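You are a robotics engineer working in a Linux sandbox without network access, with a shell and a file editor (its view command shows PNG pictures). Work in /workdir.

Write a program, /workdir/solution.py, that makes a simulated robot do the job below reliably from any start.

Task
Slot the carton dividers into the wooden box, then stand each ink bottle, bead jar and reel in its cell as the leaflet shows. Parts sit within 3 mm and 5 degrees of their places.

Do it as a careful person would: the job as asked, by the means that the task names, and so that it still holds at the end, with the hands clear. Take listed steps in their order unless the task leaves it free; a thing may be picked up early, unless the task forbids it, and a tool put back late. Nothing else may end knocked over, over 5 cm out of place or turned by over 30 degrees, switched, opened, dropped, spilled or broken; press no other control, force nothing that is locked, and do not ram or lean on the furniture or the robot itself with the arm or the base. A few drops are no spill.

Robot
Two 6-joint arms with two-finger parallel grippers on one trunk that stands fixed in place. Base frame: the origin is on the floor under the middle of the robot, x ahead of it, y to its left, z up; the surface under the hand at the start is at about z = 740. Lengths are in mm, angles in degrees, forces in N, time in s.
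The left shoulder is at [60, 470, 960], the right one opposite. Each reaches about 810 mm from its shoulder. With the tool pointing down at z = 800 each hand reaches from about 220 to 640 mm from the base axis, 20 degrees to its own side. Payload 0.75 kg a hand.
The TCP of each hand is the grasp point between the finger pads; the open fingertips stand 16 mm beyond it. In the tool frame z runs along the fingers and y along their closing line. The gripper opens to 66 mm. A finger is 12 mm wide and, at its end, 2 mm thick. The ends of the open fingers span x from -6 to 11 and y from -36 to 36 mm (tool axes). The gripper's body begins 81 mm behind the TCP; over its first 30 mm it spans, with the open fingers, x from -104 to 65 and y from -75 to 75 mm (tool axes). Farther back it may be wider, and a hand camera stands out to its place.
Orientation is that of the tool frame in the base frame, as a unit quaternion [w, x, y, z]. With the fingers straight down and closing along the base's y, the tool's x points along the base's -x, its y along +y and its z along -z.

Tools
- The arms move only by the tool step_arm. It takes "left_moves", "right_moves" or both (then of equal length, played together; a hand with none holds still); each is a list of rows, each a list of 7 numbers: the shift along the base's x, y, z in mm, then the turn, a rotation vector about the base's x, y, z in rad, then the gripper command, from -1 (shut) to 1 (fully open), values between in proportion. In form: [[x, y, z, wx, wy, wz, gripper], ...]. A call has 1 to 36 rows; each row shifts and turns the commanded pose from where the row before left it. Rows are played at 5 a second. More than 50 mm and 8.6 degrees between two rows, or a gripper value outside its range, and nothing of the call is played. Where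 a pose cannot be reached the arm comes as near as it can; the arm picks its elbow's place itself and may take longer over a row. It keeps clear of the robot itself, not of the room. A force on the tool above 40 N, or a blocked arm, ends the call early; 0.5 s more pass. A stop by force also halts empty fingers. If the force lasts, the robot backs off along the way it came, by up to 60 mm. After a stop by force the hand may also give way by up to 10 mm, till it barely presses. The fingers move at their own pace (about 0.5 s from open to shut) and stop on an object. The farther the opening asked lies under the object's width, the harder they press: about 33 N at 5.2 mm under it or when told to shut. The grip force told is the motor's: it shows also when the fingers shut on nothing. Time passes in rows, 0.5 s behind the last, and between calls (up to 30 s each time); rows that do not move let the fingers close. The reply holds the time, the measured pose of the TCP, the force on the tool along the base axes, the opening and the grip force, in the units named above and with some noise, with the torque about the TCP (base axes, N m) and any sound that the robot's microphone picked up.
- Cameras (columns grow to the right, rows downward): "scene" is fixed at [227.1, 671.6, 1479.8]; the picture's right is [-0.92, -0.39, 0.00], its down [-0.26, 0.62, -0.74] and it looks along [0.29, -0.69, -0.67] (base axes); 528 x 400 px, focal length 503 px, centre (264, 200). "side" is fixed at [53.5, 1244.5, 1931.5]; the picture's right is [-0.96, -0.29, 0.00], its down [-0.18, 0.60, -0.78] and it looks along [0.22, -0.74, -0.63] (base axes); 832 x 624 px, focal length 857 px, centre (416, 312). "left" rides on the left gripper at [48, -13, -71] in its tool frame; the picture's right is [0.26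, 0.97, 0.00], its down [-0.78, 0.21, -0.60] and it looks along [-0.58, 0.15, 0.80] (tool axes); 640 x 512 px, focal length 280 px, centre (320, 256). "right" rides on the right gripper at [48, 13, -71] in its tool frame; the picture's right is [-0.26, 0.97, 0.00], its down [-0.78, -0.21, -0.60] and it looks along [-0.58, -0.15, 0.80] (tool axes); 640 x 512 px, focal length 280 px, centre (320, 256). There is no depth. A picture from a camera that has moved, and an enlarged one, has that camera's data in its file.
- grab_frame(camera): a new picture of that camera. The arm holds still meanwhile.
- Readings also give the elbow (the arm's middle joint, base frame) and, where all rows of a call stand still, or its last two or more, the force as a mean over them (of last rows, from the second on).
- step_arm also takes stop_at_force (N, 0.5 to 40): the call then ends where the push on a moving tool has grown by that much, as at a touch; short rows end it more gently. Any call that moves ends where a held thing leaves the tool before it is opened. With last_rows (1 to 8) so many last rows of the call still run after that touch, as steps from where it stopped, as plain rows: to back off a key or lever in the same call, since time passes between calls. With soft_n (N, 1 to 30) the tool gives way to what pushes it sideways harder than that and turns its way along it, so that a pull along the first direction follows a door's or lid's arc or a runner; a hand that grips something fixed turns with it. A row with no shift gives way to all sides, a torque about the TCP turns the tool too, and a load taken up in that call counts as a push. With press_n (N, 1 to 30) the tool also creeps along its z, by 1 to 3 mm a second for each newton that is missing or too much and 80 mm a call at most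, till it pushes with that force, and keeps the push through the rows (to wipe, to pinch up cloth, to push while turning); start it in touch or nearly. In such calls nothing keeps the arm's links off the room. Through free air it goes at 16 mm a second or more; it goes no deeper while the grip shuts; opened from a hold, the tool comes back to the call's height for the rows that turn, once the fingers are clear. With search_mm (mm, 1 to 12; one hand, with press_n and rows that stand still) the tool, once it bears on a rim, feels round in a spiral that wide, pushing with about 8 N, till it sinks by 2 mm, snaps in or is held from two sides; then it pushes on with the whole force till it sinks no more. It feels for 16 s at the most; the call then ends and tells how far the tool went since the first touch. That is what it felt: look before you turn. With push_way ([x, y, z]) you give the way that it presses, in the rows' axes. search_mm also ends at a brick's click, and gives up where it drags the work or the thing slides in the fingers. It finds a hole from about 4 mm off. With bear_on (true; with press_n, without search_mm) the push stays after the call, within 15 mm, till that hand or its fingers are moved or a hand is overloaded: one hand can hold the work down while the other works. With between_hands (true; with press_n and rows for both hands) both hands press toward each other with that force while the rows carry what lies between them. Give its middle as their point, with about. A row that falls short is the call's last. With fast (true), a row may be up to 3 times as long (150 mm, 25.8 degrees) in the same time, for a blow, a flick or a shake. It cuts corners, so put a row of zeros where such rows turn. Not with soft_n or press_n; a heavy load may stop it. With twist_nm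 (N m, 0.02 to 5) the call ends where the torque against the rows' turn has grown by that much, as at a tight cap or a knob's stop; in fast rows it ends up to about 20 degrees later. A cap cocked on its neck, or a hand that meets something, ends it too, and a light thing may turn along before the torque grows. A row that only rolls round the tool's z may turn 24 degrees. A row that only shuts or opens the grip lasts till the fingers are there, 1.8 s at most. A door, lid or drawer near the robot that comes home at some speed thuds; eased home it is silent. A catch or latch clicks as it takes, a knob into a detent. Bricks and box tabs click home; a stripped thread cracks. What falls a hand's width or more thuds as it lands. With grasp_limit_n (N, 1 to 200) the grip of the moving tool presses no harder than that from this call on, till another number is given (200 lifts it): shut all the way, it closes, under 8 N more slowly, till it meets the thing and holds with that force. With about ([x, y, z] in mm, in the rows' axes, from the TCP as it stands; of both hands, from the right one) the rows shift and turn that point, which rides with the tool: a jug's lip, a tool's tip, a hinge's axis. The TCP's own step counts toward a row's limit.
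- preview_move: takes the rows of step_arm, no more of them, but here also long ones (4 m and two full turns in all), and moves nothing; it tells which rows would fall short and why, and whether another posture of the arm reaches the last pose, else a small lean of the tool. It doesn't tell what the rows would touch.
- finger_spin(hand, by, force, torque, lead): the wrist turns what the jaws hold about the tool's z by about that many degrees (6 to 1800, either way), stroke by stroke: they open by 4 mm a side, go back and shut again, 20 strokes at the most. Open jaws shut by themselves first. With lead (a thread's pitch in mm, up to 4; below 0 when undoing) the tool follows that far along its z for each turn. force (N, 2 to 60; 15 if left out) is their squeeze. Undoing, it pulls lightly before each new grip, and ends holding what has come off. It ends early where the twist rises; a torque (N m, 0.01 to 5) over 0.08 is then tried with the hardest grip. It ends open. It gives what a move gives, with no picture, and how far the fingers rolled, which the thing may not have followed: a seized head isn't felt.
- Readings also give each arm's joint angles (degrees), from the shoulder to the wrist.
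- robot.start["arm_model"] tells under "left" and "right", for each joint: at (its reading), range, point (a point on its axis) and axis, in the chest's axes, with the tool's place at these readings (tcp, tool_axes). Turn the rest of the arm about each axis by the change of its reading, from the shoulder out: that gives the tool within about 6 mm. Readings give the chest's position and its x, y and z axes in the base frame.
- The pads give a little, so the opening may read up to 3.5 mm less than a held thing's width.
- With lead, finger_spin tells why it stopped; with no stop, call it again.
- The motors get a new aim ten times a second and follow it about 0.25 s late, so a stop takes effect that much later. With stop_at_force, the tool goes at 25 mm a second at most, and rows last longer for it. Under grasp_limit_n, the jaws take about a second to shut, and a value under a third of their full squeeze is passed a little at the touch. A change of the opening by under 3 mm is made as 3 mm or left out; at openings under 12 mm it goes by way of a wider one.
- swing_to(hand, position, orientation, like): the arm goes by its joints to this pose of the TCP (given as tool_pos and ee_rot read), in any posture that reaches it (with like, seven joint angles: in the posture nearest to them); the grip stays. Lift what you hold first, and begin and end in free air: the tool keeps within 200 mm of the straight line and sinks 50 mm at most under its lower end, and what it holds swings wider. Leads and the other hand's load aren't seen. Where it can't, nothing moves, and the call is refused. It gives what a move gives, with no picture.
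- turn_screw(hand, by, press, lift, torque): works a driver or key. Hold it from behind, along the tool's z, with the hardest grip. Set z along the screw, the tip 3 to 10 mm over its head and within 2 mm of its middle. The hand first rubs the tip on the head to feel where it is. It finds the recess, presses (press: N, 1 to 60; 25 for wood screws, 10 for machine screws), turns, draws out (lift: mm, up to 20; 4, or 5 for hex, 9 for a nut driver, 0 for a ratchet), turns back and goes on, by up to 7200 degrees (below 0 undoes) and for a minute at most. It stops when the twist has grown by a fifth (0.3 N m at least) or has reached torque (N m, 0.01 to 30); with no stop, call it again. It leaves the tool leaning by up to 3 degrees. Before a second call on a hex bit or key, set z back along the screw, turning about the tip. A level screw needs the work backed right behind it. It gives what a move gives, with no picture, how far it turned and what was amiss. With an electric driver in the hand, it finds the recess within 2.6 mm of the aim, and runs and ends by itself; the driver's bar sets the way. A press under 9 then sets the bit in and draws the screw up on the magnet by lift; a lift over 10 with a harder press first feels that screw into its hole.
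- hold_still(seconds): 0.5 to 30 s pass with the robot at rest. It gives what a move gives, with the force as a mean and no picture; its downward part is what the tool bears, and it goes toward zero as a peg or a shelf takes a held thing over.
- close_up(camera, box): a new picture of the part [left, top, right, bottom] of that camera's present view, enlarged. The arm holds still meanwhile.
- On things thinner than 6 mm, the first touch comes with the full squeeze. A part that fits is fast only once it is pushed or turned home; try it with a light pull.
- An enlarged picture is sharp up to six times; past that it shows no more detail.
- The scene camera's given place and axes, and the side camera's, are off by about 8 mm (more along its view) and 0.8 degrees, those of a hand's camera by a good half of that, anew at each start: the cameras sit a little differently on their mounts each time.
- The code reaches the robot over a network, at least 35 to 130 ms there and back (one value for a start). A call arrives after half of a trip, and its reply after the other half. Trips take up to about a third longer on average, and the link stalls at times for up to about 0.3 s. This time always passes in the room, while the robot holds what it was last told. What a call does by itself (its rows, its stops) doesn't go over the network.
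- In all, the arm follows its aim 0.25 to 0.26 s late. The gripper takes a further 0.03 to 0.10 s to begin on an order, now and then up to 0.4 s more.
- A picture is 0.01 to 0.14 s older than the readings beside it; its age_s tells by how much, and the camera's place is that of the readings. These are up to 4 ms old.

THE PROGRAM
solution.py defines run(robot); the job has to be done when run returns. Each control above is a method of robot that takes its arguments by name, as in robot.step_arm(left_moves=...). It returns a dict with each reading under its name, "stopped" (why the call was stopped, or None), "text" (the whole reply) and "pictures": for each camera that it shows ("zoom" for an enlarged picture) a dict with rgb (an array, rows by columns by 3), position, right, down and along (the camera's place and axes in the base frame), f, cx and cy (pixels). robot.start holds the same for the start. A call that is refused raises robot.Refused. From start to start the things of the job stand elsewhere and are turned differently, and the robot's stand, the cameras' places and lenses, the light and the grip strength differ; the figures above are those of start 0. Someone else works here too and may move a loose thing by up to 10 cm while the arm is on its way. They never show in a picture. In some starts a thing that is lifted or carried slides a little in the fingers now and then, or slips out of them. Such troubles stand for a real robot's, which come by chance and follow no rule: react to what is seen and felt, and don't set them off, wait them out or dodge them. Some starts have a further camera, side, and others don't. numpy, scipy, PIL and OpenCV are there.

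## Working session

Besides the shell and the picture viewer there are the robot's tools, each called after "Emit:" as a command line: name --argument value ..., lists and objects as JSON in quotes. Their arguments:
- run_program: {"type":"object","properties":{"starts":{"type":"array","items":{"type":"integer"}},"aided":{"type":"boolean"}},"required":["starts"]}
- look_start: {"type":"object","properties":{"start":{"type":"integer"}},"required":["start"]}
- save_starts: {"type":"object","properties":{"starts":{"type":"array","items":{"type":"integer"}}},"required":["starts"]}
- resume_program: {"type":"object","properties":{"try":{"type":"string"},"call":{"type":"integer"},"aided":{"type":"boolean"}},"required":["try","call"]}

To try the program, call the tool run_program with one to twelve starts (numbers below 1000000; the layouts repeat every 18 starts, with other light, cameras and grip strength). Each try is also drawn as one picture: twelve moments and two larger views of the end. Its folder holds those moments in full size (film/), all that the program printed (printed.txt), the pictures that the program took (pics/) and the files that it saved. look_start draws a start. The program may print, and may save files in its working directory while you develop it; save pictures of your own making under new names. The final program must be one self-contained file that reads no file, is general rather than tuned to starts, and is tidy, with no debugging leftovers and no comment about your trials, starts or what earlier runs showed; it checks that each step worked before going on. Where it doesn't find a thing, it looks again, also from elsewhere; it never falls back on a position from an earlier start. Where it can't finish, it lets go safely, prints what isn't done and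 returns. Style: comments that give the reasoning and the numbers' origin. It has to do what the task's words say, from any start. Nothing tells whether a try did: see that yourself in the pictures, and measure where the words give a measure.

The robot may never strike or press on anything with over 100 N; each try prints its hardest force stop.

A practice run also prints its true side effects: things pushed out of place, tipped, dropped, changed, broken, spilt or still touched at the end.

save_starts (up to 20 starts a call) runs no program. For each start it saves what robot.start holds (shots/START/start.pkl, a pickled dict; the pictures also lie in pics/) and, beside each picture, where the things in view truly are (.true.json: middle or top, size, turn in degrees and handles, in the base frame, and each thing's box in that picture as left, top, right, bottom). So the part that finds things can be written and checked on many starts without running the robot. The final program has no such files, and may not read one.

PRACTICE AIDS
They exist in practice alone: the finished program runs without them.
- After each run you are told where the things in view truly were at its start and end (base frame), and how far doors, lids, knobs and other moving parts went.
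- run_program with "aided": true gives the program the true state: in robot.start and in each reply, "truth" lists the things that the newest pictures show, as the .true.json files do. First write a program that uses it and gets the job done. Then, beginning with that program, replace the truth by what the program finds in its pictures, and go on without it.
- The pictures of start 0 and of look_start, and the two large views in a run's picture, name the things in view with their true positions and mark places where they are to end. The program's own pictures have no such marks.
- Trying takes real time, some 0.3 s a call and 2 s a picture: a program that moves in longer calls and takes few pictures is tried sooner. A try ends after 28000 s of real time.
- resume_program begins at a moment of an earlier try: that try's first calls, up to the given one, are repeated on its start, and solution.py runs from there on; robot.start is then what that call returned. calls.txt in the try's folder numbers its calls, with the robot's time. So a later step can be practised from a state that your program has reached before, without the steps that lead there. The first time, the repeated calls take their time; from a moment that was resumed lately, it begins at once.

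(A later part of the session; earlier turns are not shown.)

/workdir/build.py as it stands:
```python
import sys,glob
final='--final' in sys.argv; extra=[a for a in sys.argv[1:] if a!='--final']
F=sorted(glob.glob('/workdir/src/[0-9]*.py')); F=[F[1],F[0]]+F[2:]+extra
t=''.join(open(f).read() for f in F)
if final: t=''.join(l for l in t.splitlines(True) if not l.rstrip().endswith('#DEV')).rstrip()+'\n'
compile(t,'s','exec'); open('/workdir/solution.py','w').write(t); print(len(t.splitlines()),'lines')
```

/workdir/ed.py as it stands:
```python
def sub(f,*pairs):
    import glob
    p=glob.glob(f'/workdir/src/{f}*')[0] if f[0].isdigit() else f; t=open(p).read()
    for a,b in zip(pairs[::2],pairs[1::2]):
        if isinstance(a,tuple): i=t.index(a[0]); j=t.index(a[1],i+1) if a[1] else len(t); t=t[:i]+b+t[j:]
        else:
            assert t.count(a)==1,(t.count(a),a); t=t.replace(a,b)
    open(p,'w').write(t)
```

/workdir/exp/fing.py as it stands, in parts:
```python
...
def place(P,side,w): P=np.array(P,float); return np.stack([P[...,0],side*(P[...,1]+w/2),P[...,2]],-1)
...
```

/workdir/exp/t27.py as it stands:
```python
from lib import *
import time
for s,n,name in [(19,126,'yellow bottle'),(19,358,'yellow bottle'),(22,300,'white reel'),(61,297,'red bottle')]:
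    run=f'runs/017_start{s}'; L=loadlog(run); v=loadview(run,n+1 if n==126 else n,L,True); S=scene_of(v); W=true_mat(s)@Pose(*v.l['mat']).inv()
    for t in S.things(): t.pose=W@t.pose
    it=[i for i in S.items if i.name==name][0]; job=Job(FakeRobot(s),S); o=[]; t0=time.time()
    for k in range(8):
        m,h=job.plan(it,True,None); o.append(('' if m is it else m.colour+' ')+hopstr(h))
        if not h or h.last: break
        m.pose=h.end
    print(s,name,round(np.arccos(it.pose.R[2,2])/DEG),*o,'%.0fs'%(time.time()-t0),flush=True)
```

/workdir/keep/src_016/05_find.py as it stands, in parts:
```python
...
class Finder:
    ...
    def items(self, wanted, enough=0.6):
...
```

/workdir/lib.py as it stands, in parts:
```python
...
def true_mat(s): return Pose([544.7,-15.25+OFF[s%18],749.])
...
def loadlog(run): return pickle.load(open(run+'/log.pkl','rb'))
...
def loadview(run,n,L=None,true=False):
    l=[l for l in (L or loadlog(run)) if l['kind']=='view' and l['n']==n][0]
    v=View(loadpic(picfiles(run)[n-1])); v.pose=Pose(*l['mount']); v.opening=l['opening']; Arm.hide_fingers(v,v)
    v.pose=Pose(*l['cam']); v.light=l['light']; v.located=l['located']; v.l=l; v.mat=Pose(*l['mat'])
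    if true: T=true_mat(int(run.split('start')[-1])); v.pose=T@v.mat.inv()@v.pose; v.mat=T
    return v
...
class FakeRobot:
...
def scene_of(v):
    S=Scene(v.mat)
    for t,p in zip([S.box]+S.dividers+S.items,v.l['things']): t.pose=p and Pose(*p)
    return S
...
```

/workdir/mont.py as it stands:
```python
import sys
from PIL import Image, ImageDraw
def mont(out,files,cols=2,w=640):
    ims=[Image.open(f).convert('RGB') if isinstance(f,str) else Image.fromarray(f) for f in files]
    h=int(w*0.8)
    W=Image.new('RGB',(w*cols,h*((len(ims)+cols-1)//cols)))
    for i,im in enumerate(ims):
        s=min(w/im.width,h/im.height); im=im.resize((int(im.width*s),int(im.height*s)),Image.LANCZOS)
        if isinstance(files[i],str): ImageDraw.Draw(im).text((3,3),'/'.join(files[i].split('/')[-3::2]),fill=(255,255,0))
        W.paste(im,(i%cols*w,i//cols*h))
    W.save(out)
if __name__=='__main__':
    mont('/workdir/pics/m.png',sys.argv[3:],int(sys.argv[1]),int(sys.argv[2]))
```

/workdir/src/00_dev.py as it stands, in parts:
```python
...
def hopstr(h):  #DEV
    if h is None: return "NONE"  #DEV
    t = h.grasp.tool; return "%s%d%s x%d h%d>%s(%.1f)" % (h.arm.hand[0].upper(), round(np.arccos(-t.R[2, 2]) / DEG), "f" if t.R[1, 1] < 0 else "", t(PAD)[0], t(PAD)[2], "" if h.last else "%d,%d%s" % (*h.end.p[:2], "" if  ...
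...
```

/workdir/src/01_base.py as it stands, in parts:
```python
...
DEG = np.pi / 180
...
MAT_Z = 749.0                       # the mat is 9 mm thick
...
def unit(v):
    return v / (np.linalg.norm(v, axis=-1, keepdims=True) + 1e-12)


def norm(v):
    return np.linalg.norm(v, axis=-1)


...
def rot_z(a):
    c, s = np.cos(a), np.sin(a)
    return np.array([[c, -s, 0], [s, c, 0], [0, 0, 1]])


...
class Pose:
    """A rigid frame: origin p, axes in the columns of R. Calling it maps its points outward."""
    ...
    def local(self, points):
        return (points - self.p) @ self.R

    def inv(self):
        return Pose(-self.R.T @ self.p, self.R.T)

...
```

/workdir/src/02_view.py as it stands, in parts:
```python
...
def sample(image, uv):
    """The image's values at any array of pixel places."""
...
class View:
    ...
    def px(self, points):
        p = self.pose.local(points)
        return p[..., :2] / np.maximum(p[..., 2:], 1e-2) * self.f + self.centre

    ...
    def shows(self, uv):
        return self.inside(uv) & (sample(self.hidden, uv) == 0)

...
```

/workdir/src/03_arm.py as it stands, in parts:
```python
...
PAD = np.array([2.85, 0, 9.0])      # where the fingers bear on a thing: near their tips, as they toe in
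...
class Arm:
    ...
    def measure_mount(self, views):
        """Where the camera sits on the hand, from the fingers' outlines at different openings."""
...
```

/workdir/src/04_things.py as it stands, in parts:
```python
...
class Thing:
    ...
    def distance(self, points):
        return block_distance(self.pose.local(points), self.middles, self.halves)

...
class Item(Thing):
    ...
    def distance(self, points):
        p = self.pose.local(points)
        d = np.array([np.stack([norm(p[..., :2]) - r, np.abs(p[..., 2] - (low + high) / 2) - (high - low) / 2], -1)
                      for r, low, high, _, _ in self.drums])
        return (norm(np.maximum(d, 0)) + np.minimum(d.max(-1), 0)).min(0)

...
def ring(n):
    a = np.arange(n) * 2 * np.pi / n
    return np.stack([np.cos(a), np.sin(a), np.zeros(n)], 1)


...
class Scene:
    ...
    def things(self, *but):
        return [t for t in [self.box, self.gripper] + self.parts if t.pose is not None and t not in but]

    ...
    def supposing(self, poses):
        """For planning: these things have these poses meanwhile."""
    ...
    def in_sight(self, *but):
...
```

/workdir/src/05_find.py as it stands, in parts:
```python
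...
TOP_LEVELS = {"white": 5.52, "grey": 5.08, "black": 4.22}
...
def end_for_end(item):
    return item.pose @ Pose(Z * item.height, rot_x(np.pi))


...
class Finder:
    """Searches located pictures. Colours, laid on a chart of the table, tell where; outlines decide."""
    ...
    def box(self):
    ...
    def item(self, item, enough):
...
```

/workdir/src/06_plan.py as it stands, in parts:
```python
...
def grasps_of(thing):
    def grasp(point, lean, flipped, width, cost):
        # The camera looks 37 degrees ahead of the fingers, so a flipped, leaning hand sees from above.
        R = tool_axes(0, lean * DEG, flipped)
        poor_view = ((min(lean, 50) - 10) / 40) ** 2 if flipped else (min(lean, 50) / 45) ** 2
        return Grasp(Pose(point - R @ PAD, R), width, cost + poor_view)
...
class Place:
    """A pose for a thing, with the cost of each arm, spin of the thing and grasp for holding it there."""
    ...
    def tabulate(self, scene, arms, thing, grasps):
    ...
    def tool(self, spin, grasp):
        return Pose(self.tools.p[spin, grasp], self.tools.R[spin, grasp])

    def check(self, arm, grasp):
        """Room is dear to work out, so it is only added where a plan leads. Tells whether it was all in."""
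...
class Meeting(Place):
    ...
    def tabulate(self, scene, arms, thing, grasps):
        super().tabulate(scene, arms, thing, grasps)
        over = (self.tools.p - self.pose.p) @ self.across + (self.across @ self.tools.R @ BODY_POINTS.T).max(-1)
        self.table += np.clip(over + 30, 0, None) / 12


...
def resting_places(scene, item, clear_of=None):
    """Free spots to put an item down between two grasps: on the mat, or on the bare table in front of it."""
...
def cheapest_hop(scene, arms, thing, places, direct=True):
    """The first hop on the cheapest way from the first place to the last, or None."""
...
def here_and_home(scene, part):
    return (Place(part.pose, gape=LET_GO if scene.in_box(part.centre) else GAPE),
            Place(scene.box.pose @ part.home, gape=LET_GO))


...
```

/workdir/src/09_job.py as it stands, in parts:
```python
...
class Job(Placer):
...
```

```bash
cd /workdir; cat exp/t23.py; ./py - <<'E'
from lib import *
np.set_printoptions(precision=2,suppress=True,linewidth=200)
def levels(S,item,V):
    pose=item.pose if item.pose.R[2,2]>0 else end_for_end(item); up=unit(Z-pose.R[:,2]*pose.R[2,2])
    out=[]
    for points in (pose(ring(12)*8+Z*item.height), pose(np.outer(np.linspace(6,item.height-6,12),Z))+up*(item.radius-1)):
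        o=[]
        for view in V:
            uv=view.px(points); use=view.shows(uv)&S.in_sight(item)(view,points)
            o.append(np.median(sample(view.log,uv[use]).mean(1))-view.light.mean() if use.sum()>5 else np.nan)
        out.append(np.array(o))
    print(item.name,round(np.arccos(pose.R[2,2])/DEG),pose.R[:2,2],'end',out[0],'side',out[1])
run='runs/017_start66'; L=loadlog(run)
V=[loadview(run,n,L) for n in range(276,280)]; S=scene_of(V[-1]); it=S.items[8]; it.last_pose=Pose()
import lib; lib.shade_fits=lambda *a:True
Finder(S,V).item(it,.1); levels(S,it,V)
run='runs/017_start22'; L=loadlog(run)
V=[loadview(run,n,L) for n in range(282,286)]; S=scene_of(loadview(run,286,L)); levels(S,S.items[8],V)
for s in (0,18,36,54,59,61,62,63,66,69):
    run=f'runs/016_start{s}'; L=loadlog(run); T=[l for l in L if l['kind']=='truth']
    for l in T[3::4]:
        t=[t for t in l['truth'] if t['name'].startswith(l['name'].split()[0])]
        if l['name'].split()[0] in TOP_LEVELS and t and 15<t[0]['tilt']<165 and abs(t[0]['tilt']-90)>10:
            V=[loadview(run,n,L) for n in range(l['n']-3,l['n']+1)]; S=scene_of(V[-1]); it=[i for i in S.items if i.name==l['name']][0]; it.last_pose=Pose()
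            Finder(S,V).item(it,.1); print(s,np.round(it.scores,2),end=' '); levels(S,it,V)
E
```

```text
from lib import *
import time
# false scores: the item's true place is taken by a dummy
for run,ns in [(a.split(':')[0],a.split(':')[1]) for a in sys.argv[1:]]:
    run='runs/'+run; L=loadlog(run); allv=[l['n'] for l in L if l['kind']=='view' and not l.get('zoom')]
    ns=allv[-4:] if ns=='e4' else allv[-2:] if ns=='e2' else allv[:12] if ns=='t' else eval(ns)
    V=[v for v in (loadview(run,n,L) for n in ns) if v.located]; S=scene_of(loadview(run,allv[min(allv.index(ns[-1])+1,len(allv)-1)],L)); F=Finder(S,V); t0=time.time()
    for it in S.items:
        if not it.pose: it.last_pose=Pose(); F.item(it)
    out=[]
    for it in S.items:
        d=Item('x',it.kind); d.pose=it.pose; d.home=it.home; S.parts.append(d); it.pose=None; it.last_pose=Pose()
        F.item(it,0.1); out.append('%s %s'%(it.colour,'/'.join('%d'%(100*x) for x in it.scores))+(' @%s'%S.box.pose.local(it.centre).round() if it.score>.5 else '')); it.pose=d.pose; S.parts.remove(d)
    print(run,ns,'%.0fs'%(time.time()-t0),', '.join(o for o in out if not o.endswith(' 0/0/0')),flush=True)
white reel 55 [-0.78 -0.25] end [5.14  nan 5.25 5.19] side [5.33  nan 5.49 5.25]
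white reel 52 [ 0.56 -0.55] end [5.29 5.2  5.33 5.37] side [5.29 5.2  5.4  5.34]
18 [0.52 0.34 0.88] white reel 53 [ 0.8  -0.02] end [5.41 5.4  5.35 5.28] side [5.41 5.4  5.41 5.4 ]
54 [0.35 0.38 0.82] white reel 32 [-0.52  0.05] end [ nan 5.47 5.45 5.42] side [5.54 5.47 5.49 5.48]
59 [0.32 0.49 0.88] grey reel 50 [-0.59  0.48] end [4.99 4.95 4.97 4.97] side [5.14 5.11 5.1  5.13]
61 [0.31 0.47 0.85] grey reel 52 [-0.49  0.62] end [4.85 4.85 4.84 4.84] side [5.14 5.15 5.1  5.15]
62 [0.31 0.45 0.87] grey reel 52 [-0.59  0.53] end [5.03 5.01 5.   4.99] side [5.13 5.12 5.02 5.08]
63 [0.3  0.45 0.87] white reel 57 [-0.01 -0.84] end [5.39 5.38 5.4  5.39] side [5.48 5.48 5.53 5.51]
```

```bash
cd /workdir; python3 - <<'E'
from ed import sub
sub('05','''    if pose.R[2, 2] > 0.5:
        points = pose(ring(12) * 8 + Z * item.height)
    else:
        points = pose(np.outer(np.linspace(6, item.height - 6, 12), Z)) + Z * (item.radius - 1)
''','''    if pose.R[2, 2] > 0.9:
        points = pose(ring(12) * 8 + Z * item.height)
    else:
        points = pose(np.outer(np.linspace(6, item.height - 6, 12), Z) + unit(pose.R[2] * [1, 1, 0]) * (item.radius - 1))
''')
E
./py - <<'E'
from lib import *
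np.set_printoptions(precision=1,suppress=True,linewidth=200)
for s,n,name in [(61,297,'red bottle'),(19,358,'yellow bottle')]:
    run=f'runs/017_start{s}'; L=loadlog(run); v=loadview(run,n,L,True); S=scene_of(v); W=true_mat(s)@Pose(*v.l['mat']).inv()
    for t in S.things(): t.pose=W@t.pose
    it=[i for i in S.items if i.name==name][0]; job=Job(FakeRobot(s),S)
    for sup in ({},{o:None for o in S.items if o is not it}):
      with S.supposing(sup):
        here,home=here_and_home(S,it); G=grasps_of(it); here.tabulate(S,job.arms,it,G)
        n0=np.isfinite(here.table.min(1)).sum(); pre=here.table.copy()
        for a in (0,1):
            for g in range(len(G)): here.check(a,g)
        print(s,'posture ok',n0,'room ok',np.isfinite(here.table.min(1)).sum())
    print([(a,round(np.arccos(-G[g].tool.R[2,2])/DEG),round(G[g].tool(PAD)[2]),round(pre[a,:,g].min(),1)) for a,g in np.argwhere(np.isfinite(pre.min(1))).tolist()][:50])
E
```

```text
61 posture ok 4 room ok 0
61 posture ok 4 room ok 0
[(0, 140, 10, np.float64(18.9)), (0, 150, 10, np.float64(16.7)), (0, 140, 10, np.float64(19.0)), (0, 150, 10, np.float64(16.7))]
19 posture ok 42 room ok 0
19 posture ok 42 room ok 5
[(0, 80, 26, np.float64(5.2)), (0, 80, 26, np.float64(4.1)), (0, 90, 26, np.float64(1.6)), (0, 90, 26, np.float64(1.2)), (0, 100, 26, np.float64(0.6)), (0, 100, 26, np.float64(0.6)), (0, 110, 26, np.float64(0.3)), (0, 110, 26, np.float64(0.3)), (0, 120, 26, np.float64(0.2)), (0, 120, 26, np.float64(0.2)), (0, 130, 26, np.float64(0.5)), (0, 130, 26, np.float64(0.5)), (0, 90, 50, np.float64(12.2)), (0, 100, 50, np.float64(10.0)), (0, 110, 50, np.float64(9.7)), (0, 120, 50, np.float64(9.6)), (0, 130, 50, np.float64(9.8)), (0, 80, 10, np.float64(12.1)), (0, 90, 10, np.float64(9.9)), (0, 100, 10, np.float64(9.5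)), (0, 110, 10, np.float64(9.1)), (0, 120, 10, np.float64(9.1)), (0, 130, 10, np.float64(9.3)), (0, 90, 50, np.float64(11.9)), (0, 100, 50, np.float64(9.9)), (0, 110, 50, np.float64(9.8)), (0, 120, 50, np.float64(9.6)), (0, 130, 50, np.float64(9.8)), (0, 80, 10, np.float64(11.8)), (0, 90, 10, np.float64(9.8)), (0, 100, 10, np.float64(9.4)), (0, 110, 10, np.float64(9.1)), (0, 120, 10, np.float64(9.1)), (0, 130, 10, np.float64(9.4)), (1, 120, 26, np.float64(6.6)), (1, 120, 26, np.float64(6.6)), (1, 110, 10, np.float64(14.7)), (1, 120, 10, np.float64(14.6)), (1, 130, 10, np.float64(15.5)), (1, 110, 10, np.float64(14.6)), (1, 120, 10, np.float64(14.7)), (1, 130, 10, np.float64(15.8))]
```

```bash
cd /workdir; ./py - <<'E'
from lib import *
np.set_printoptions(precision=1,suppress=True,linewidth=200)
for s,n,name in [(19,127,'yellow bottle'),(19,358,'yellow bottle')]:
    run=f'runs/017_start{s}'; L=loadlog(run); v=loadview(run,n,L,True); S=scene_of(v); W=true_mat(s)@Pose(*v.l['mat']).inv()
    for t in S.things(): t.pose=W@t.pose
    it=[i for i in S.items if i.name==name][0]; job=Job(FakeRobot(s),S)
    print(S.box.pose.local(it.centre),it.pose.R[:,2]*100)
    for sup in ({o:None for o in S.items if o is not it},):
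      with S.supposing(sup):
        here,home=here_and_home(S,it); G=grasps_of(it); here.tabulate(S,job.arms,it,G)
        for a in (0,1):
            for g in range(len(G)): here.check(a,g)
        ok=np.argwhere(np.isfinite(here.table.min(1))).tolist()
        print([(a,round(np.arccos(-G[g].tool.R[2,2])/DEG),round(G[g].tool(PAD)[2]),float(round(here.table[a,:,g].min(),1))) for a,g in ok])
        print('occupied',S.distance(home.pose([it.middle]),it))
        P=resting_places(S,it); print(len(P))
        print(hopstr(cheapest_hop(S,job.arms,it,[here,*P,home])))
E
```

```text
[52.1 20.2 32.5] [93.  -0.1 36.8]
[(0, 100, 50, 12.4), (0, 110, 50, 10.5), (0, 120, 50, 10.9), (0, 100, 50, 12.3), (0, 110, 50, 10.8)]
occupied [22.3]
64
NONE
[52.4 19.  32.6] [93.  -0.1 36.8]
[(0, 100, 50, 12.3), (0, 110, 50, 10.4), (0, 120, 50, 10.8), (0, 100, 50, 12.2), (0, 110, 50, 10.8)]
occupied [22.3]
64
NONE
```

```bash
cd /workdir; python3 - <<'E'
from ed import sub
sub('06',('    places, beds = [], 0','    return places'),'''    places, beds = [], []
    while np.isfinite(cost.min()) and len(places) < 16 + 12 * len(beds):
        best = cost.argmin()
        places.append(Place(Pose(spots[best]), cost[best]))
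        side = np.sign(spots[best, 1])
        if not item.stands and room[best] > 50 and beds.count(side) < 3:        # it may be laid down again, turned
            beds.append(side)
            places += [Place(Pose(spots[best] + Z * item.radius - R @ item.middle, R), cost[best] + 1)
                       for R in map(tipped, range(0, 360, 30))]
        cost[norm(spots - spots[best]) < 65] = np.inf
''')
E
./py exp/t27.py
```

```text
19 yellow bottle 0 L110 x0 h50>469,269L(42.4) L36f x0 h26>444,254(8.4) L28f x0 h50>(0.2) 15s
19 yellow bottle 0 green L36f x0 h50>444,194(7.2) L100f x0 h50>504,225L(45.1) L40f x0 h26>614,194(8.7) L28f x0 h50>(0.2) 95s
22 white reel 52 brown R20 x0 h41>444,-175(7.2) pink L40 x0 h43>614,174(16.4) L64 x0 h48>(3.1) 99s
61 red bottle 90 NONE 45s
```

```bash
cd /workdir; cat src/02_view.py
```

```text
# ---------------------------------------------------------------- pictures

def blur(image, sigma):
    return cv2.GaussianBlur(image, (0, 0), sigma)


def sample(image, uv):
    """The image's values at any array of pixel places."""
    flat = np.clip(uv, -1e4, 1e4).astype(np.float32).reshape(-1, 2)
    padded = np.zeros(((len(flat) // 1024 + 1) * 1024, 2), np.float32)
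    padded[:len(flat)] = flat
    out = cv2.remap(image, padded.reshape(-1, 1024, 2), None, cv2.INTER_LINEAR, borderMode=cv2.BORDER_REPLICATE)
    return out.reshape((-1,) + image.shape[2:])[:len(flat)].reshape(uv.shape[:-1] + image.shape[2:])


class View:
    """A picture and its camera. Colours are kept as logarithms: light and colour cast then only add."""

    def __init__(self, picture):
        u, _, vt = np.linalg.svd(np.stack([picture[k] for k in ("right", "down", "along")], 1))
        self.told = Pose(picture["position"], u @ vt)
        self.pose = self.told
        self.f = float(picture["f"])
        self.centre = np.array([picture["cx"], picture["cy"]]) - 0.5
        self.rgb = np.asarray(picture["rgb"])
        self.log = np.log(self.rgb.astype(np.float32) + 8)      # the 8 calms the grain in the dark
        self.smooth = blur(self.log, 0.8)
        self.hidden = np.zeros(self.rgb.shape[:2], np.uint8)    # what the hand's own fingers cover
        self.light = np.zeros(3)
        self.located = False

    def px(self, points):
        p = self.pose.local(points)
        return p[..., :2] / np.maximum(p[..., 2:], 1e-2) * self.f + self.centre

    def ray(self, uv):
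        return unit(np.concatenate([(uv - self.centre) / self.f, np.ones_like(uv[..., :1])], -1) @ self.pose.R.T)

    def at_height(self, uv, z):
        d = self.ray(np.asarray(uv, float))
        return self.pose.p + d * (z - self.pose.p[2]) / np.minimum(d[..., 2:], -1e-3)

    def inside(self, uv, margin=3):
        size = np.array(self.hidden.shape[::-1])
        return np.all((uv > margin) & (uv < size - 1 - margin), axis=-1)

    def shows(self, uv):
        return self.inside(uv) & (sample(self.hidden, uv) == 0)

    def paint(self, mask, points):
        """Fill in what the hull of these points covers in the picture."""
        points = points[self.pose.local(points)[:, 2] > 5]
        if len(points) > 2:
            cv2.fillConvexPoly(mask, cv2.convexHull(np.round(self.px(points)).astype(np.int32)), 255)
        return mask


def corners(low, high):
    return np.array(list(itertools.product(*zip(low, high))), float)


def along_lines(lines, step):
    """Points about a step apart on straight pieces (a, b), and the direction at each."""
    points, ways = [], []
    for a, b in lines:
        a, b = np.array(a, float), np.array(b, float)
        n = max(1, round(norm(b - a) / step))
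        points.append(a + np.outer((np.arange(n) + 0.5) / n, b - a))
        ways.append(np.tile(unit(b - a), (n, 1)))
    return np.concatenate(points), np.concatenate(ways)


def image_normals(view, points, ways):
    uv = view.px(points)
    tangent = unit(view.px(points + 0.1 * ways) - uv)
    return uv, np.stack([tangent[..., 1], -tangent[..., 0]], -1)


def edge_offsets(view, uv, normal, reach):
    """How many pixels along each normal the best colour step lies, and how strong it is."""
    offsets = np.arange(-reach - 1.5, reach + 1.6, 0.5)
    beside = np.stack([-normal[:, 1], normal[:, 0]], -1)[:, None, None] * np.array([-1.5, 0, 1.5])[:, None]
    places = uv[:, None, None] + offsets[:, None, None] * normal[:, None, None] + beside
    line = np.exp(sample(view.log, places)).mean(2)
    # Dividing by the wider surroundings' level counts dark and bright edges alike without shifting them.
    step = norm((line[:, 4:] + line[:, 3:-1] - line[:, 1:-3] - line[:, :-4]) / (2 * line.mean(1, keepdims=True) + 20))
    offsets = offsets[2:-2]
    peak = (step[:, 1:-1] >= step[:, :-2]) & (step[:, 1:-1] >= step[:, 2:])
    merit = peak * np.sqrt(step[:, 1:-1]) * np.exp(-0.7 * (offsets[1:-1] / reach) ** 2)
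    i, rows = merit.argmax(1) + 1, np.arange(len(uv))
    a, b, c = step[rows, i - 1], step[rows, i], step[rows, i + 1]
    fine = np.clip(0.25 * (a - c) / np.minimum(a - 2 * b + c, -1e-9), -0.3, 0.3)
    return offsets[i] + fine, b * (merit.max(1) > 0)


class Fit:
    """Result of fit_edges: the numbers, their spread, and how many outline points lie on an edge."""

    def __init__(self, x, info, hits, shown):
        self.x, self.info, self.hits, self.shown = x, info, hits, shown
        self.spread = np.sqrt(np.diag(np.linalg.inv(info)))
        self.share = hits / max(shown, 1)


def fit_edges(outline, spread, views, reaches=(6, 3, 2), in_sight=None):
    """Find the numbers x (expected: zero, give or take spread) that lay an outline on the pictures' edges.

    outline(x, view) gives points, their directions, and which of them face the camera;
    in_sight(view, points) tells which points no other thing hides.
    """
    spread = np.asarray(spread, float)
    x, eye = np.zeros(len(spread)), np.eye(len(spread))
    fit = Fit(x, np.diag(spread ** -2), 0, 0)
    unblocked = [in_sight(view, outline(x, view)[0]) if in_sight else True for view in views]
    for reach in reaches:
        slopes, misses, weights = [], [], []
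        for view, free in zip(views, unblocked):
            points, ways, facing = outline(x, view)
            uv, normal = image_normals(view, points, ways)
            use = facing & free & view.shows(uv)
            if use.sum() < 3:
                continue
            uv, normal = uv[use], normal[use]
            miss, strength = edge_offsets(view, uv, normal, reach)
            moved = [view.px(outline(x + 0.01 * spread * e, view)[0][use]) for e in eye]
            slopes.append(np.stack([((m - uv) * normal).sum(1) / 0.01 for m in moved], 1))
            misses.append(miss)
            weights.append(np.clip((strength - 0.04) / 0.08, 0, 1))     # grain alone makes steps of 0.04
        if not slopes:
            return fit
        J, miss, weight = np.concatenate(slopes), np.concatenate(misses), np.concatenate(weights)
        d = np.zeros(len(x))
        for scale in np.geomspace(reach, max(0.7, reach / 4), 7):
            w = weight / (1 + ((J @ d - miss) / scale) ** 2) ** 2
            H = (J.T * w) @ J + eye
            d = np.linalg.solve(H, (J.T * w) @ miss - x / spread)
        x = x + d * spread
        hits = (weight * (np.abs(J @ d - miss) < 1.0)).sum()
        fit = Fit(x, H / np.outer(spread, spread), hits, len(miss))
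    return fit


# ---------------------------------------------------------------- the mat

MAT_COLOUR = np.log(np.array([145.0, 110.0, 85.0]) + 8)     # the light that all colours here refer to

# The grid in pieces of one pitch: their middles from the mat's middle, and the direction across each.
_pieces = np.array([(x, y + 10, 0, 1, 0, 0) for x in range(-120, 121, 20) for y in range(-360, 360, 20)]
                   + [(x + 10, y, 0, 0, 1, 0) for x in range(-140, 140, 20) for y in range(-360, 361, 20)], float)
GRID_AT, GRID_ACROSS = _pieces[:, :3], _pieces[:, 3:]


def mat_coloured(log):
    red, yellow = log[..., 0] - log[..., 1], log[..., 1] - log[..., 2]
    return (red > 0.16) & (red < 0.48) & (yellow > 0.06) & (yellow < 0.45)


def find_mat(view):
    """The mat's pose, to 2 cm or so, from a fixed camera: the rectangle that is brown within, not around."""
    cell = 5.0
    xs, ys = np.arange(100, 1000, cell), np.arange(-800, 800, cell)
    uv = view.px(np.stack([*np.meshgrid(xs, ys, indexing="ij"), np.full((len(xs), len(ys)), MAT_Z)], -1))
    log = sample(blur(view.log, 1), uv)
    level = log.mean(-1)
    pale = (log[..., 0] - log[..., 2] < 0.3) & (level > np.median(level[view.inside(uv)]))
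    vote = ((mat_coloured(log) * 1.0 - pale) * view.inside(uv)).astype(np.float32)
    best = []
    for yaw in np.arange(-30, 31, 1.5) * DEG:
        around = np.stack([*np.meshgrid(np.arange(-70, 71), np.arange(-90, 91), indexing="ij")], -1) * cell
        out = (np.abs(around @ rot_z(yaw)[:2, :2]) - MAT_HALF).max(-1)
        kernel = ((out < 0) * 2.0 - (out < 40)) * (out > -60)
        score = cv2.filter2D(vote, -1, kernel.astype(np.float32), borderType=cv2.BORDER_CONSTANT)
        i, j = np.unravel_index(score.argmax(), score.shape)
        best.append((score[i, j] / np.abs(kernel).sum(), xs[i], ys[j], yaw))
    score, x, y, yaw = max(best)
    return Pose([x, y, MAT_Z], rot_z(yaw)), score


class GridFit:
    """Moves a view's camera until the mat's grid lies on the pale lines in the picture."""

    def __init__(self, view, mat, cover):
        self.view, self.mat = view, mat
        self.at, self.across = mat(GRID_AT), GRID_ACROSS @ mat.R.T
        smooth, grey = blur(view.log, 1.5), view.log.mean(2)
        level = smooth.mean(2)
        slope = np.hypot(cv2.Sobel(level, cv2.CV_32F, 1, 0), cv2.Sobel(level, cv2.CV_32F, 0, 1)) / 8
        bare = mat_coloured(smooth) & (slope < 0.035) & (cover == 0)    # real edges are steeper than the lines
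        self.bare = cv2.erode(bare.astype(np.uint8), np.ones((5, 5))).astype(np.float32)
        self.ridge = np.clip(blur(grey, 0.8) - blur(grey, 2.5), -0.12, 0.12) * self.bare
        self.smooth = smooth

    def profiles(self, half, step):
        """For each piece in sight: its brightness from side to side, and how a camera nudge shifts it."""
        view, along = self.view, np.cross(Z, self.across)
        uv, normal = image_normals(view, self.at, along)
        scale = np.abs(((view.px(self.at + self.across) - uv) * normal).sum(1))     # pixels per mm
        use = np.flatnonzero(view.inside(uv, 5) & (scale > 0.45) & (sample(self.bare, uv) > 0.5))
        offsets = np.arange(-half, half + 1e-6, step)
        places = view.px(self.at[use, None, None] + offsets[:, None, None] * self.across[use, None, None]
                         + np.linspace(-9, 9, 19)[:, None] * along[use, None, None])
        sight, n = self.at[use] - view.pose.p, self.across[use].copy()
        n[:, 2] = -(sight * n).sum(1) / sight[:, 2]
        return use, offsets, sample(self.ridge, places).mean(2), np.c_[n, np.cross(sight, n)], scale[use]

    def search(self, mm, rad):
        """Try many heights and turns; under the right ones all lines are off by the same part of a pitch."""
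        rng = np.random.default_rng(0)
        for shrink in (1, 0.35):
            use, offsets, profile, J, _ = self.profiles(GRID / 2, 0.25)
            phase = np.clip(profile.max(1), 0, 0.012) ** 2 * np.exp(2j * np.pi * offsets[profile.argmax(1)] / GRID)
            spread = np.array([0, 0, mm, rad, rad, rad]) * shrink
            tries = rng.normal(size=(2000, 6)) * spread
            for jitter in (0.3, 0.12, 0.05, 0.02):
                sums = np.exp(2j * np.pi / GRID * (tries @ J.T)) @ (phase[:, None] * GRID_ACROSS[use, :2])
                order = np.argsort(-np.abs(sums).sum(1))
                best, shift = tries[order[0]].copy(), -np.angle(sums[order[0]]) * GRID / (2 * np.pi)
                tries = np.repeat(tries[order[:15]], 30, 0) + rng.normal(size=(450, 6)) * spread * jitter
            best[:2] = self.mat.R[:2, :2] @ shift
            self.view.pose = self.view.pose.nudged(best)

    def count_lines(self, expected, mm):
        """The grid repeats: shift by whole pitches, so that the bold lines and the mat's rim fit too."""
        use, _, profile, _, scale = self.profiles(1.0, 0.25)
        power = np.log(np.maximum(profile.max(1), 0.002) / np.minimum(scale, 2.0))
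        for axis in (0, 1):
            mine = (GRID_ACROSS[use, axis] > 0) & (profile.max(1) > 0.003)
            if mine.sum() < 5:
                continue
            line, bold = np.round(GRID_AT[use[mine], axis] / GRID), power[mine] - np.median(power[mine])
            way, steps = self.mat.R[:, axis], np.arange(-5, 6)
            off = (self.view.pose.p - expected) @ way
            score = [np.clip(bold[(line + k) % 5 == 0] - 0.3, -0.5, 0.5).sum() * 2 - 0.5 * ((off + k * GRID) / mm) ** 2
                     + self.rim_fits(axis, k * GRID) for k in steps]
            self.view.pose = self.view.pose.shifted(way * GRID * steps[np.argmax(score)])

    def rim_fits(self, axis, shift):
        """At how many places along the mat's two rims it is brown just within and not just outside."""
        along = np.outer(np.arange(-MAT_HALF[1 - axis], MAT_HALF[1 - axis], 10), (Y, X)[axis])
        across = np.outer([1, -1], MAT_HALF[axis] + np.array([-6, 14])) - shift
        uv = self.view.px(self.mat(along + across[:, :, None, None] * (X, Y)[axis]))
        brown = mat_coloured(sample(self.smooth, uv))
        return (self.view.shows(uv).all(1) & brown[:, 0] & ~brown[:, 1]).sum()

    def refine(self):
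        """Least squares on the lines' middles. Gives the information matrix, or None if the fit is poor."""
        start, prior = self.view.pose, np.diag([1 / 5.0] * 3 + [1 / 0.02] * 3) ** 2
        for half in (3.5, 1.5, 1.5):
            use, offsets, profile, J, scale = self.profiles(half, 0.125)
            top = profile.argmax(1)
            clear = (top > 0) & (top < len(offsets) - 1) & (profile.max(1) > 0.004)
            if clear.sum() < 12:
                return None
            crest = np.clip(profile - 0.6 * profile.max(1, keepdims=True), 0, None)[clear]
            A, miss = (J * scale[:, None])[clear], -(crest @ offsets) / crest.sum(1) * scale[clear]
            d = np.zeros(6)
            for px in (3, 1.5, 0.8, 0.5, 0.4, 0.4):
                w = 1 / (1 + ((A @ d - miss) / px) ** 2) ** 2 / 0.25 ** 2
                H = (A.T * w) @ A
                d = np.linalg.solve(H + prior, (A.T * w) @ miss + prior @ start.minus(self.view.pose))
            self.view.pose = self.view.pose.nudged(d)
        good = use[clear][np.abs(A @ d - miss) < 0.5]
        if len(good) < 0.65 * clear.sum() or GRID_ACROSS[good, :2].sum(0).min() < 4:
            return None
        self.view.light = np.median(sample(self.smooth, self.view.px(self.at[good] + 5 * self.across[good])), 0) - MAT_COLOUR
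        return H


def locate_view(view, mat, cover, mm, rad):
    """Correct a view's pose, which is good to about mm and rad. Gives the fit's information, or None."""
    grid, expected = GridFit(view, mat, cover), view.pose
    if mm < 4:
        info = grid.refine()
        if info is not None and norm(view.pose.p - expected.p) < 7:
            return info
        view.pose = expected
    grid.search(mm, rad)
    if grid.refine() is not None:
        grid.count_lines(expected.p, 1.5 * mm)
        info, moved = grid.refine(), view.pose.minus(expected)
        if info is not None and norm(moved[:3]) < 5 * mm and norm(moved[3:]) < 5 * rad:
            return info
    view.pose = expected
    return None
```

```bash
cd /workdir; python3 - <<'E'
from ed import sub
sub('03','''        self.squeeze = reply[self.hand + "_finger_force"]
        self.force = np.array(reply[self.hand + "_ft_force"], float)
''','''        self.squeeze = reply[self.hand + "_finger_force"]  #DEV
        self.force = np.array(reply[self.hand + "_ft_force"], float)  #DEV
''')
sub('02','''    score, x, y, yaw = max(best)
    return Pose([x, y, MAT_Z], rot_z(yaw)), score
''','''    _, x, y, yaw = max(best)
    return Pose([x, y, MAT_Z], rot_z(yaw))
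''')
sub('07','''                                  0.02 if thing''','''                                0.02 if thing''')
sub('09','["scene"]))[0]))','["scene"]))))',
'''        self.unfound, self.tours = [], 0
''','''        self.unfound, self.tours = [], 0
        self.mishaps = (Failed, robot.Refused, np.linalg.LinAlgError)       # the last: a picture with too little to fit
''',
'''            except (Failed, self.robot.Refused) as failure:
                print(f"While bringing''','''            except self.mishaps as failure:
                print(f"While bringing''',
'''            except (Failed, self.robot.Refused) as failure:
                print(f"While emptying''','''            except self.mishaps as failure:
                print(f"While emptying''',
'''            except Failed as failure:
                print(f"While checking''','''            except self.mishaps as failure:
                print(f"While checking''',
'except (Failed, robot.Refused) as failure:','except job.mishaps as failure:',
'''            if arm.measure_mount(pictures):
                return
''','''            if arm.measure_mount(pictures):
                return
        print(f"The {arm.hand} fingers can't be made out; going by the camera's nominal place.")
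''')
E
python3 build.py; cp -r src keep/src_018; cat dev.py | head -40
```

```text
2252 lines
import numpy as np, pickle, json, glob, cv2, sys
from PIL import Image
from mont import mont
np.set_printoptions(suppress=True,linewidth=170,precision=2)
def loadpic(path):
    m=json.load(open(path[:-4]+'.json')); m={k:np.array(v) if isinstance(v,list) else v for k,v in m.items()}
    m['rgb']=np.array(Image.open(path).convert('RGB')); m['path']=path; return m
def picn(run,n,cam='*'): return loadpic(glob.glob(f'{run}/pics/{n:03d}_{cam}.png')[0])
def rect(rgb,C,R,f,cx,cy,z,x0,x1,y0,y1,res):
    X,Y=np.meshgrid(np.arange(x0,x1,res),np.arange(y0,y1,res),indexing='ij')
    P=(np.stack([X,Y,np.full_like(X,z)],-1)-C)@R
    w=np.maximum(P[...,2],1e-3)
    return cv2.remap(rgb,(P[...,0]/w*f+cx-.5).astype('f4'),(P[...,1]/w*f+cy-.5).astype('f4'),cv2.INTER_LINEAR)
def rectp(p,*a): return rect(p['rgb'],p['position'],np.stack([p['right'],p['down'],p['along']],1),p['f'],p['cx'],p['cy'],*a)
def show(im): Image.fromarray(im).save('/workdir/pics/m.png')
def picn(run,n,cam='*'):
    L=[l['n'] for l in pickle.load(open(run+'/log.pkl','rb')) if l['kind']=='pic']
    F=[f for f in sorted(glob.glob(f'{run}/pics/*.png'),key=lambda f:int(f.split('/')[-1].split('_')[0])) if '/000_' not in f]
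    return loadpic(F[L.index(n)])
```

```bash
cd /workdir; ./py - <<'E'
from lib import *
from mont import mont
# the leaflet's "from above" panel in every layout
ims=[]
for lay in range(18):
    runs=[r for r in sorted(glob.glob('runs/01[3457]_start*')) if int(r.split('start')[-1])%18==lay]
    run=runs[-1]; L=loadlog(run); best=None
    for l in L:
        if l['kind']=='view' and not l.get('zoom') and l['located'] and l['hand']=='right' and l['opening']>60:
            M=Pose(*l['mat']); p=Pose(*l['cam']).local(M([190,-145,45]))
            if p[2]>0 and abs(p[0]/p[2])<1.0 and -0.8<p[1]/p[2]<-0.3 and (best is None or p[2]<best[0]): best=(p[2],l['n'])
    if not best: print('none',lay); continue
    v=loadview(run,best[1],L); a,b=np.meshgrid(np.linspace(-70,-210,200),np.linspace(130,-15,200))
    im=np.ascontiguousarray(sample(v.rgb,v.px(v.mat(np.stack([175+.4*b,a,b],-1))))); cv2.putText(im,str(lay),(3,20),0,.7,(0,0,255),2); ims.append(im)
mont('pics/m.png',ims,6,220)
E
```

```text
none 8
none 13
```

View /workdir/pics/m.png

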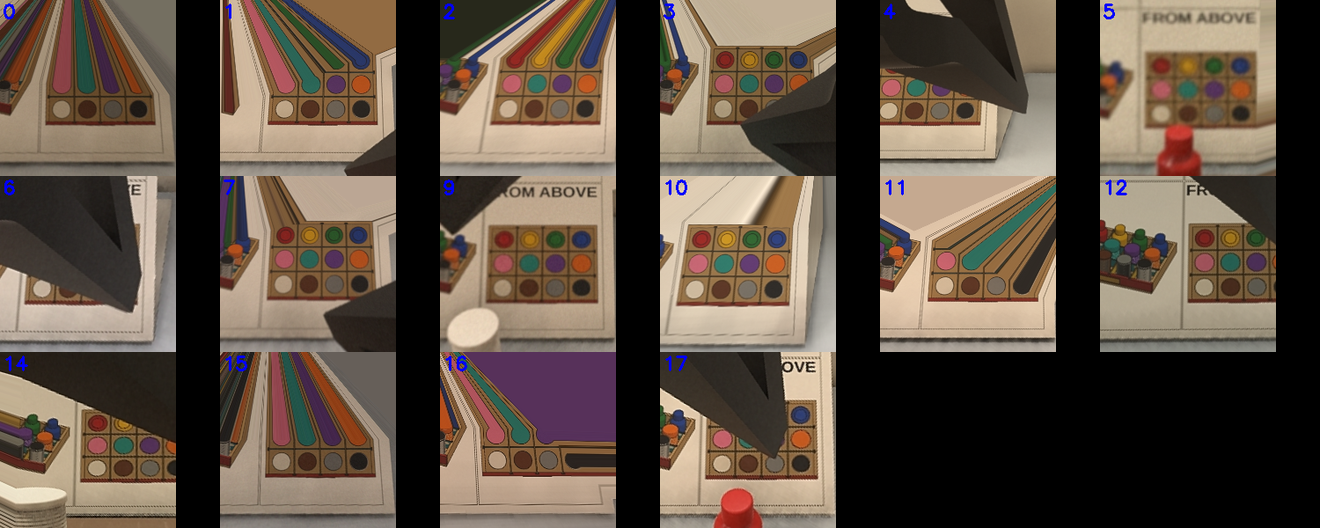

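Emit:
run_program --starts '[100,101,102,103,104,105,106,107,108,109,110,111]'

```text
start 100: the program ran to its end; ended at 2329 s after 1726 calls; force stops 1, the hardest at 40 N; side effects: none; picture: runs/018_start100/film.png
truly, at the start (base frame, mm): long divider middle [565.0, 345.0, 760.0], turned -90.0 degrees; long divider middle [605.0, 345.0, 760.0], turned -90.0 degrees; short divider middle [445.0, 345.0, 760.0], turned -90.0 degrees; short divider middle [485.0, 345.0, 760.0], turned -90.0 degrees; short divider middle [525.0, 345.0, 760.0], turned -90.0 degrees; red ink bottle middle [672.0, -113.0, 778.0], turned -114.0 degrees; yellow ink bottle middle [291.0, -31.0, 769.0], turned -35.0 degrees; green ink bottle middle [574.0, -278.0, 778.0], turned -12.0 degrees; blue ink bottle middle [672.0, -293.0, 778.0], turned 18.0 degrees; pink bead jar middle [320.0, -186.0, 763.0], turned -171.0 degrees; teal bead jar middle [648.0, -51.0, 772.0], turned -6.0 degrees; purple bead jar middle [657.0, 27.0, 772.0], turned 109.0 degrees; orange bead jar middle [638.0, 182.0, 772.0], turned -51.0 degrees; white thread reel middle [667.0, 124.0, 775.0], turned -57.0 degrees; brown thread reel middle [591.0, -63.0, 775.0], turned 71.0 degrees; grey thread reel middle [553.0, -217.0, 775.0], turned -177.0 degrees
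truly, at the end (base frame, mm): long divider middle [486.0, -63.0, 765.0], turned 40.0 degrees; long divider middle [503.0, 86.0, 765.0], turned -90.0 degrees; short divider middle [526.0, 130.0, 765.0], turned 0.0 degrees; short divider middle [526.0, 85.0, 765.0], turned 0.0 degrees; short divider middle [526.0, 41.0, 765.0], turned 0.0 degrees; red ink bottle middle [571.0, 152.0, 783.0], turned -65.0 degrees; yellow ink bottle middle [570.0, 108.0, 783.0], turned 79.0 degrees; green ink bottle middle [571.0, 64.0, 783.0], turned 96.0 degrees; blue ink bottle middle [571.0, 19.0, 783.0], turned 86.0 degrees; pink bead jar middle [525.0, 152.0, 777.0], turned -166.0 degrees; teal bead jar middle [526.0, 108.0, 777.0], turned 18.0 degrees; purple bead jar middle [526.0, 62.0, 777.0], turned 93.0 degrees; orange bead jar middle [527.0, 18.0, 777.0], turned -74.0 degrees; white thread reel middle [480.0, 153.0, 780.0], turned 52.0 degrees; brown thread reel middle [480.0, 107.0, 780.0], turned 101.0 degrees; grey thread reel middle [481.0, 63.0, 780.0], turned -86.0 degrees
                                                                                                                                                                                                                                                                                                                                                                                                                                                                                                                                                                                                                                                                                                                                                                                                                                                                                                                                                                                                                                                                                                                                                                                                                                                                                                                                                          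                                                                                                                                                                                                                                                                                                                                                                                                                                                                                                                                                                                                                                                                                                                                                                                                                                                                                                                                                                                                                                                                                                                                                                                                             
Not in place: long divider.

start 101: the program ran to its end; ended at 1039 s after 737 calls; force stops 0; side effects: none; picture: runs/018_start101/film.png
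truly, at the start (base frame, mm): long divider middle [565.0, 195.0, 760.0], turned -90.0 degrees; long divider middle [605.0, 195.0, 760.0], turned -90.0 degrees; short divider middle [445.0, 195.0, 760.0], turned -90.0 degrees; short divider middle [485.0, 195.0, 760.0], turned -90.0 degrees; short divider middle [525.0, 195.0, 760.0], turned -90.0 degrees; red ink bottle middle [630.0, -79.0, 778.0], turned 9.0 degrees; yellow ink bottle middle [400.0, -194.0, 778.0], turned -80.0 degrees; green ink bottle middle [740.0, -415.0, 756.0], turned -84.0 degrees; blue ink bottle middle [536.0, -395.0, 778.0], turned -26.0 degrees; pink bead jar middle [473.0, -334.0, 772.0], turned 106.0 degrees; teal bead jar middle [635.0, -235.0, 772.0], turned 167.0 degrees; purple bead jar middle [660.0, -157.0, 772.0], turned 139.0 degrees; orange bead jar middle [580.0, -225.0, 772.0], turned -90.0 degrees; white thread reel middle [650.0, -287.0, 775.0], turned -90.0 degrees; brown thread reel middle [510.0, -225.0, 775.0], turned -90.0 degrees; grey thread reel middle [640.0, -420.0, 775.0], turned -28.0 degrees
truly, at the end (base frame, mm): long divider middle [547.0, -65.0, 765.0], turned -90.0 degrees; long divider middle [502.0, -65.0, 765.0], turned -90.0 degrees; short divider middle [525.0, -21.0, 765.0], turned 0.0 degrees; short divider middle [525.0, -65.0, 765.0], turned 0.0 degrees; short divider middle [524.0, -110.0, 765.0], turned 180.0 degrees; red ink bottle middle [570.0, 3.0, 783.0], turned 21.0 degrees; yellow ink bottle middle [570.0, -44.0, 783.0], turned -116.0 degrees; green ink bottle middle [570.0, -88.0, 783.0], turned -99.0 degrees; blue ink bottle middle [568.0, -133.0, 783.0], turned -3.0 degrees; pink bead jar middle [525.0, 3.0, 777.0], turned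 99.0 degrees; teal bead jar middle [524.0, -42.0, 777.0], turned -164.0 degrees; purple bead jar middle [524.0, -88.0, 777.0], turned 175.0 degrees; orange bead jar middle [525.0, -132.0, 777.0], turned -50.0 degrees; white thread reel middle [480.0, 2.0, 780.0], turned -37.0 degrees; brown thread reel middle [480.0, -43.0, 780.0], turned -79.0 degrees; grey thread reel middle [479.0, -87.0, 780.0], turned 14.0 degrees
                                                                                                                                                                                                                                                                                                                                                                                                                                                                                                                                                                                                                                                                                                                                                                                                                                                                                                                                                                                                                                                                                                                                                                                                                                                                                                                                                                                                                                                                                                                                                                                                                                                                                                                                                                                                                                                                                                                                                                                                                                                        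                                                                                                                                                                                                                                                                                                                                                                                                                                                                                                                   
All parts are in place.

start 102: the program ran to its end; ended at 972 s after 760 calls; force stops 0; side effects: none; picture: runs/018_start102/film.png
truly, at the start (base frame, mm): long divider middle [565.0, 245.0, 760.0], turned -90.0 degrees; long divider middle [605.0, 245.0, 760.0], turned -90.0 degrees; short divider middle [445.0, 245.0, 760.0], turned -90.0 degrees; short divider middle [485.0, 245.0, 760.0], turned -90.0 degrees; short divider middle [525.0, 245.0, 760.0], turned -90.0 degrees; red ink bottle middle [643.0, -111.0, 778.0], turned 147.0 degrees; yellow ink bottle middle [398.0, -94.0, 778.0], turned -151.0 degrees; green ink bottle middle [582.0, -377.0, 778.0], turned -95.0 degrees; blue ink bottle middle [712.0, -319.0, 769.0], turned 71.0 degrees; pink bead jar middle [404.0, -348.0, 772.0], turned 102.0 degrees; teal bead jar middle [639.0, 39.0, 772.0], turned -149.0 degrees; purple bead jar middle [531.0, -227.0, 772.0], turned -65.0 degrees; orange bead jar middle [580.0, -175.0, 772.0], turned -90.0 degrees; white thread reel middle [650.0, -237.0, 775.0], turned -90.0 degrees; brown thread reel middle [510.0, -175.0, 775.0], turned -90.0 degrees; grey thread reel middle [595.0, -265.0, 775.0], turned -42.0 degrees
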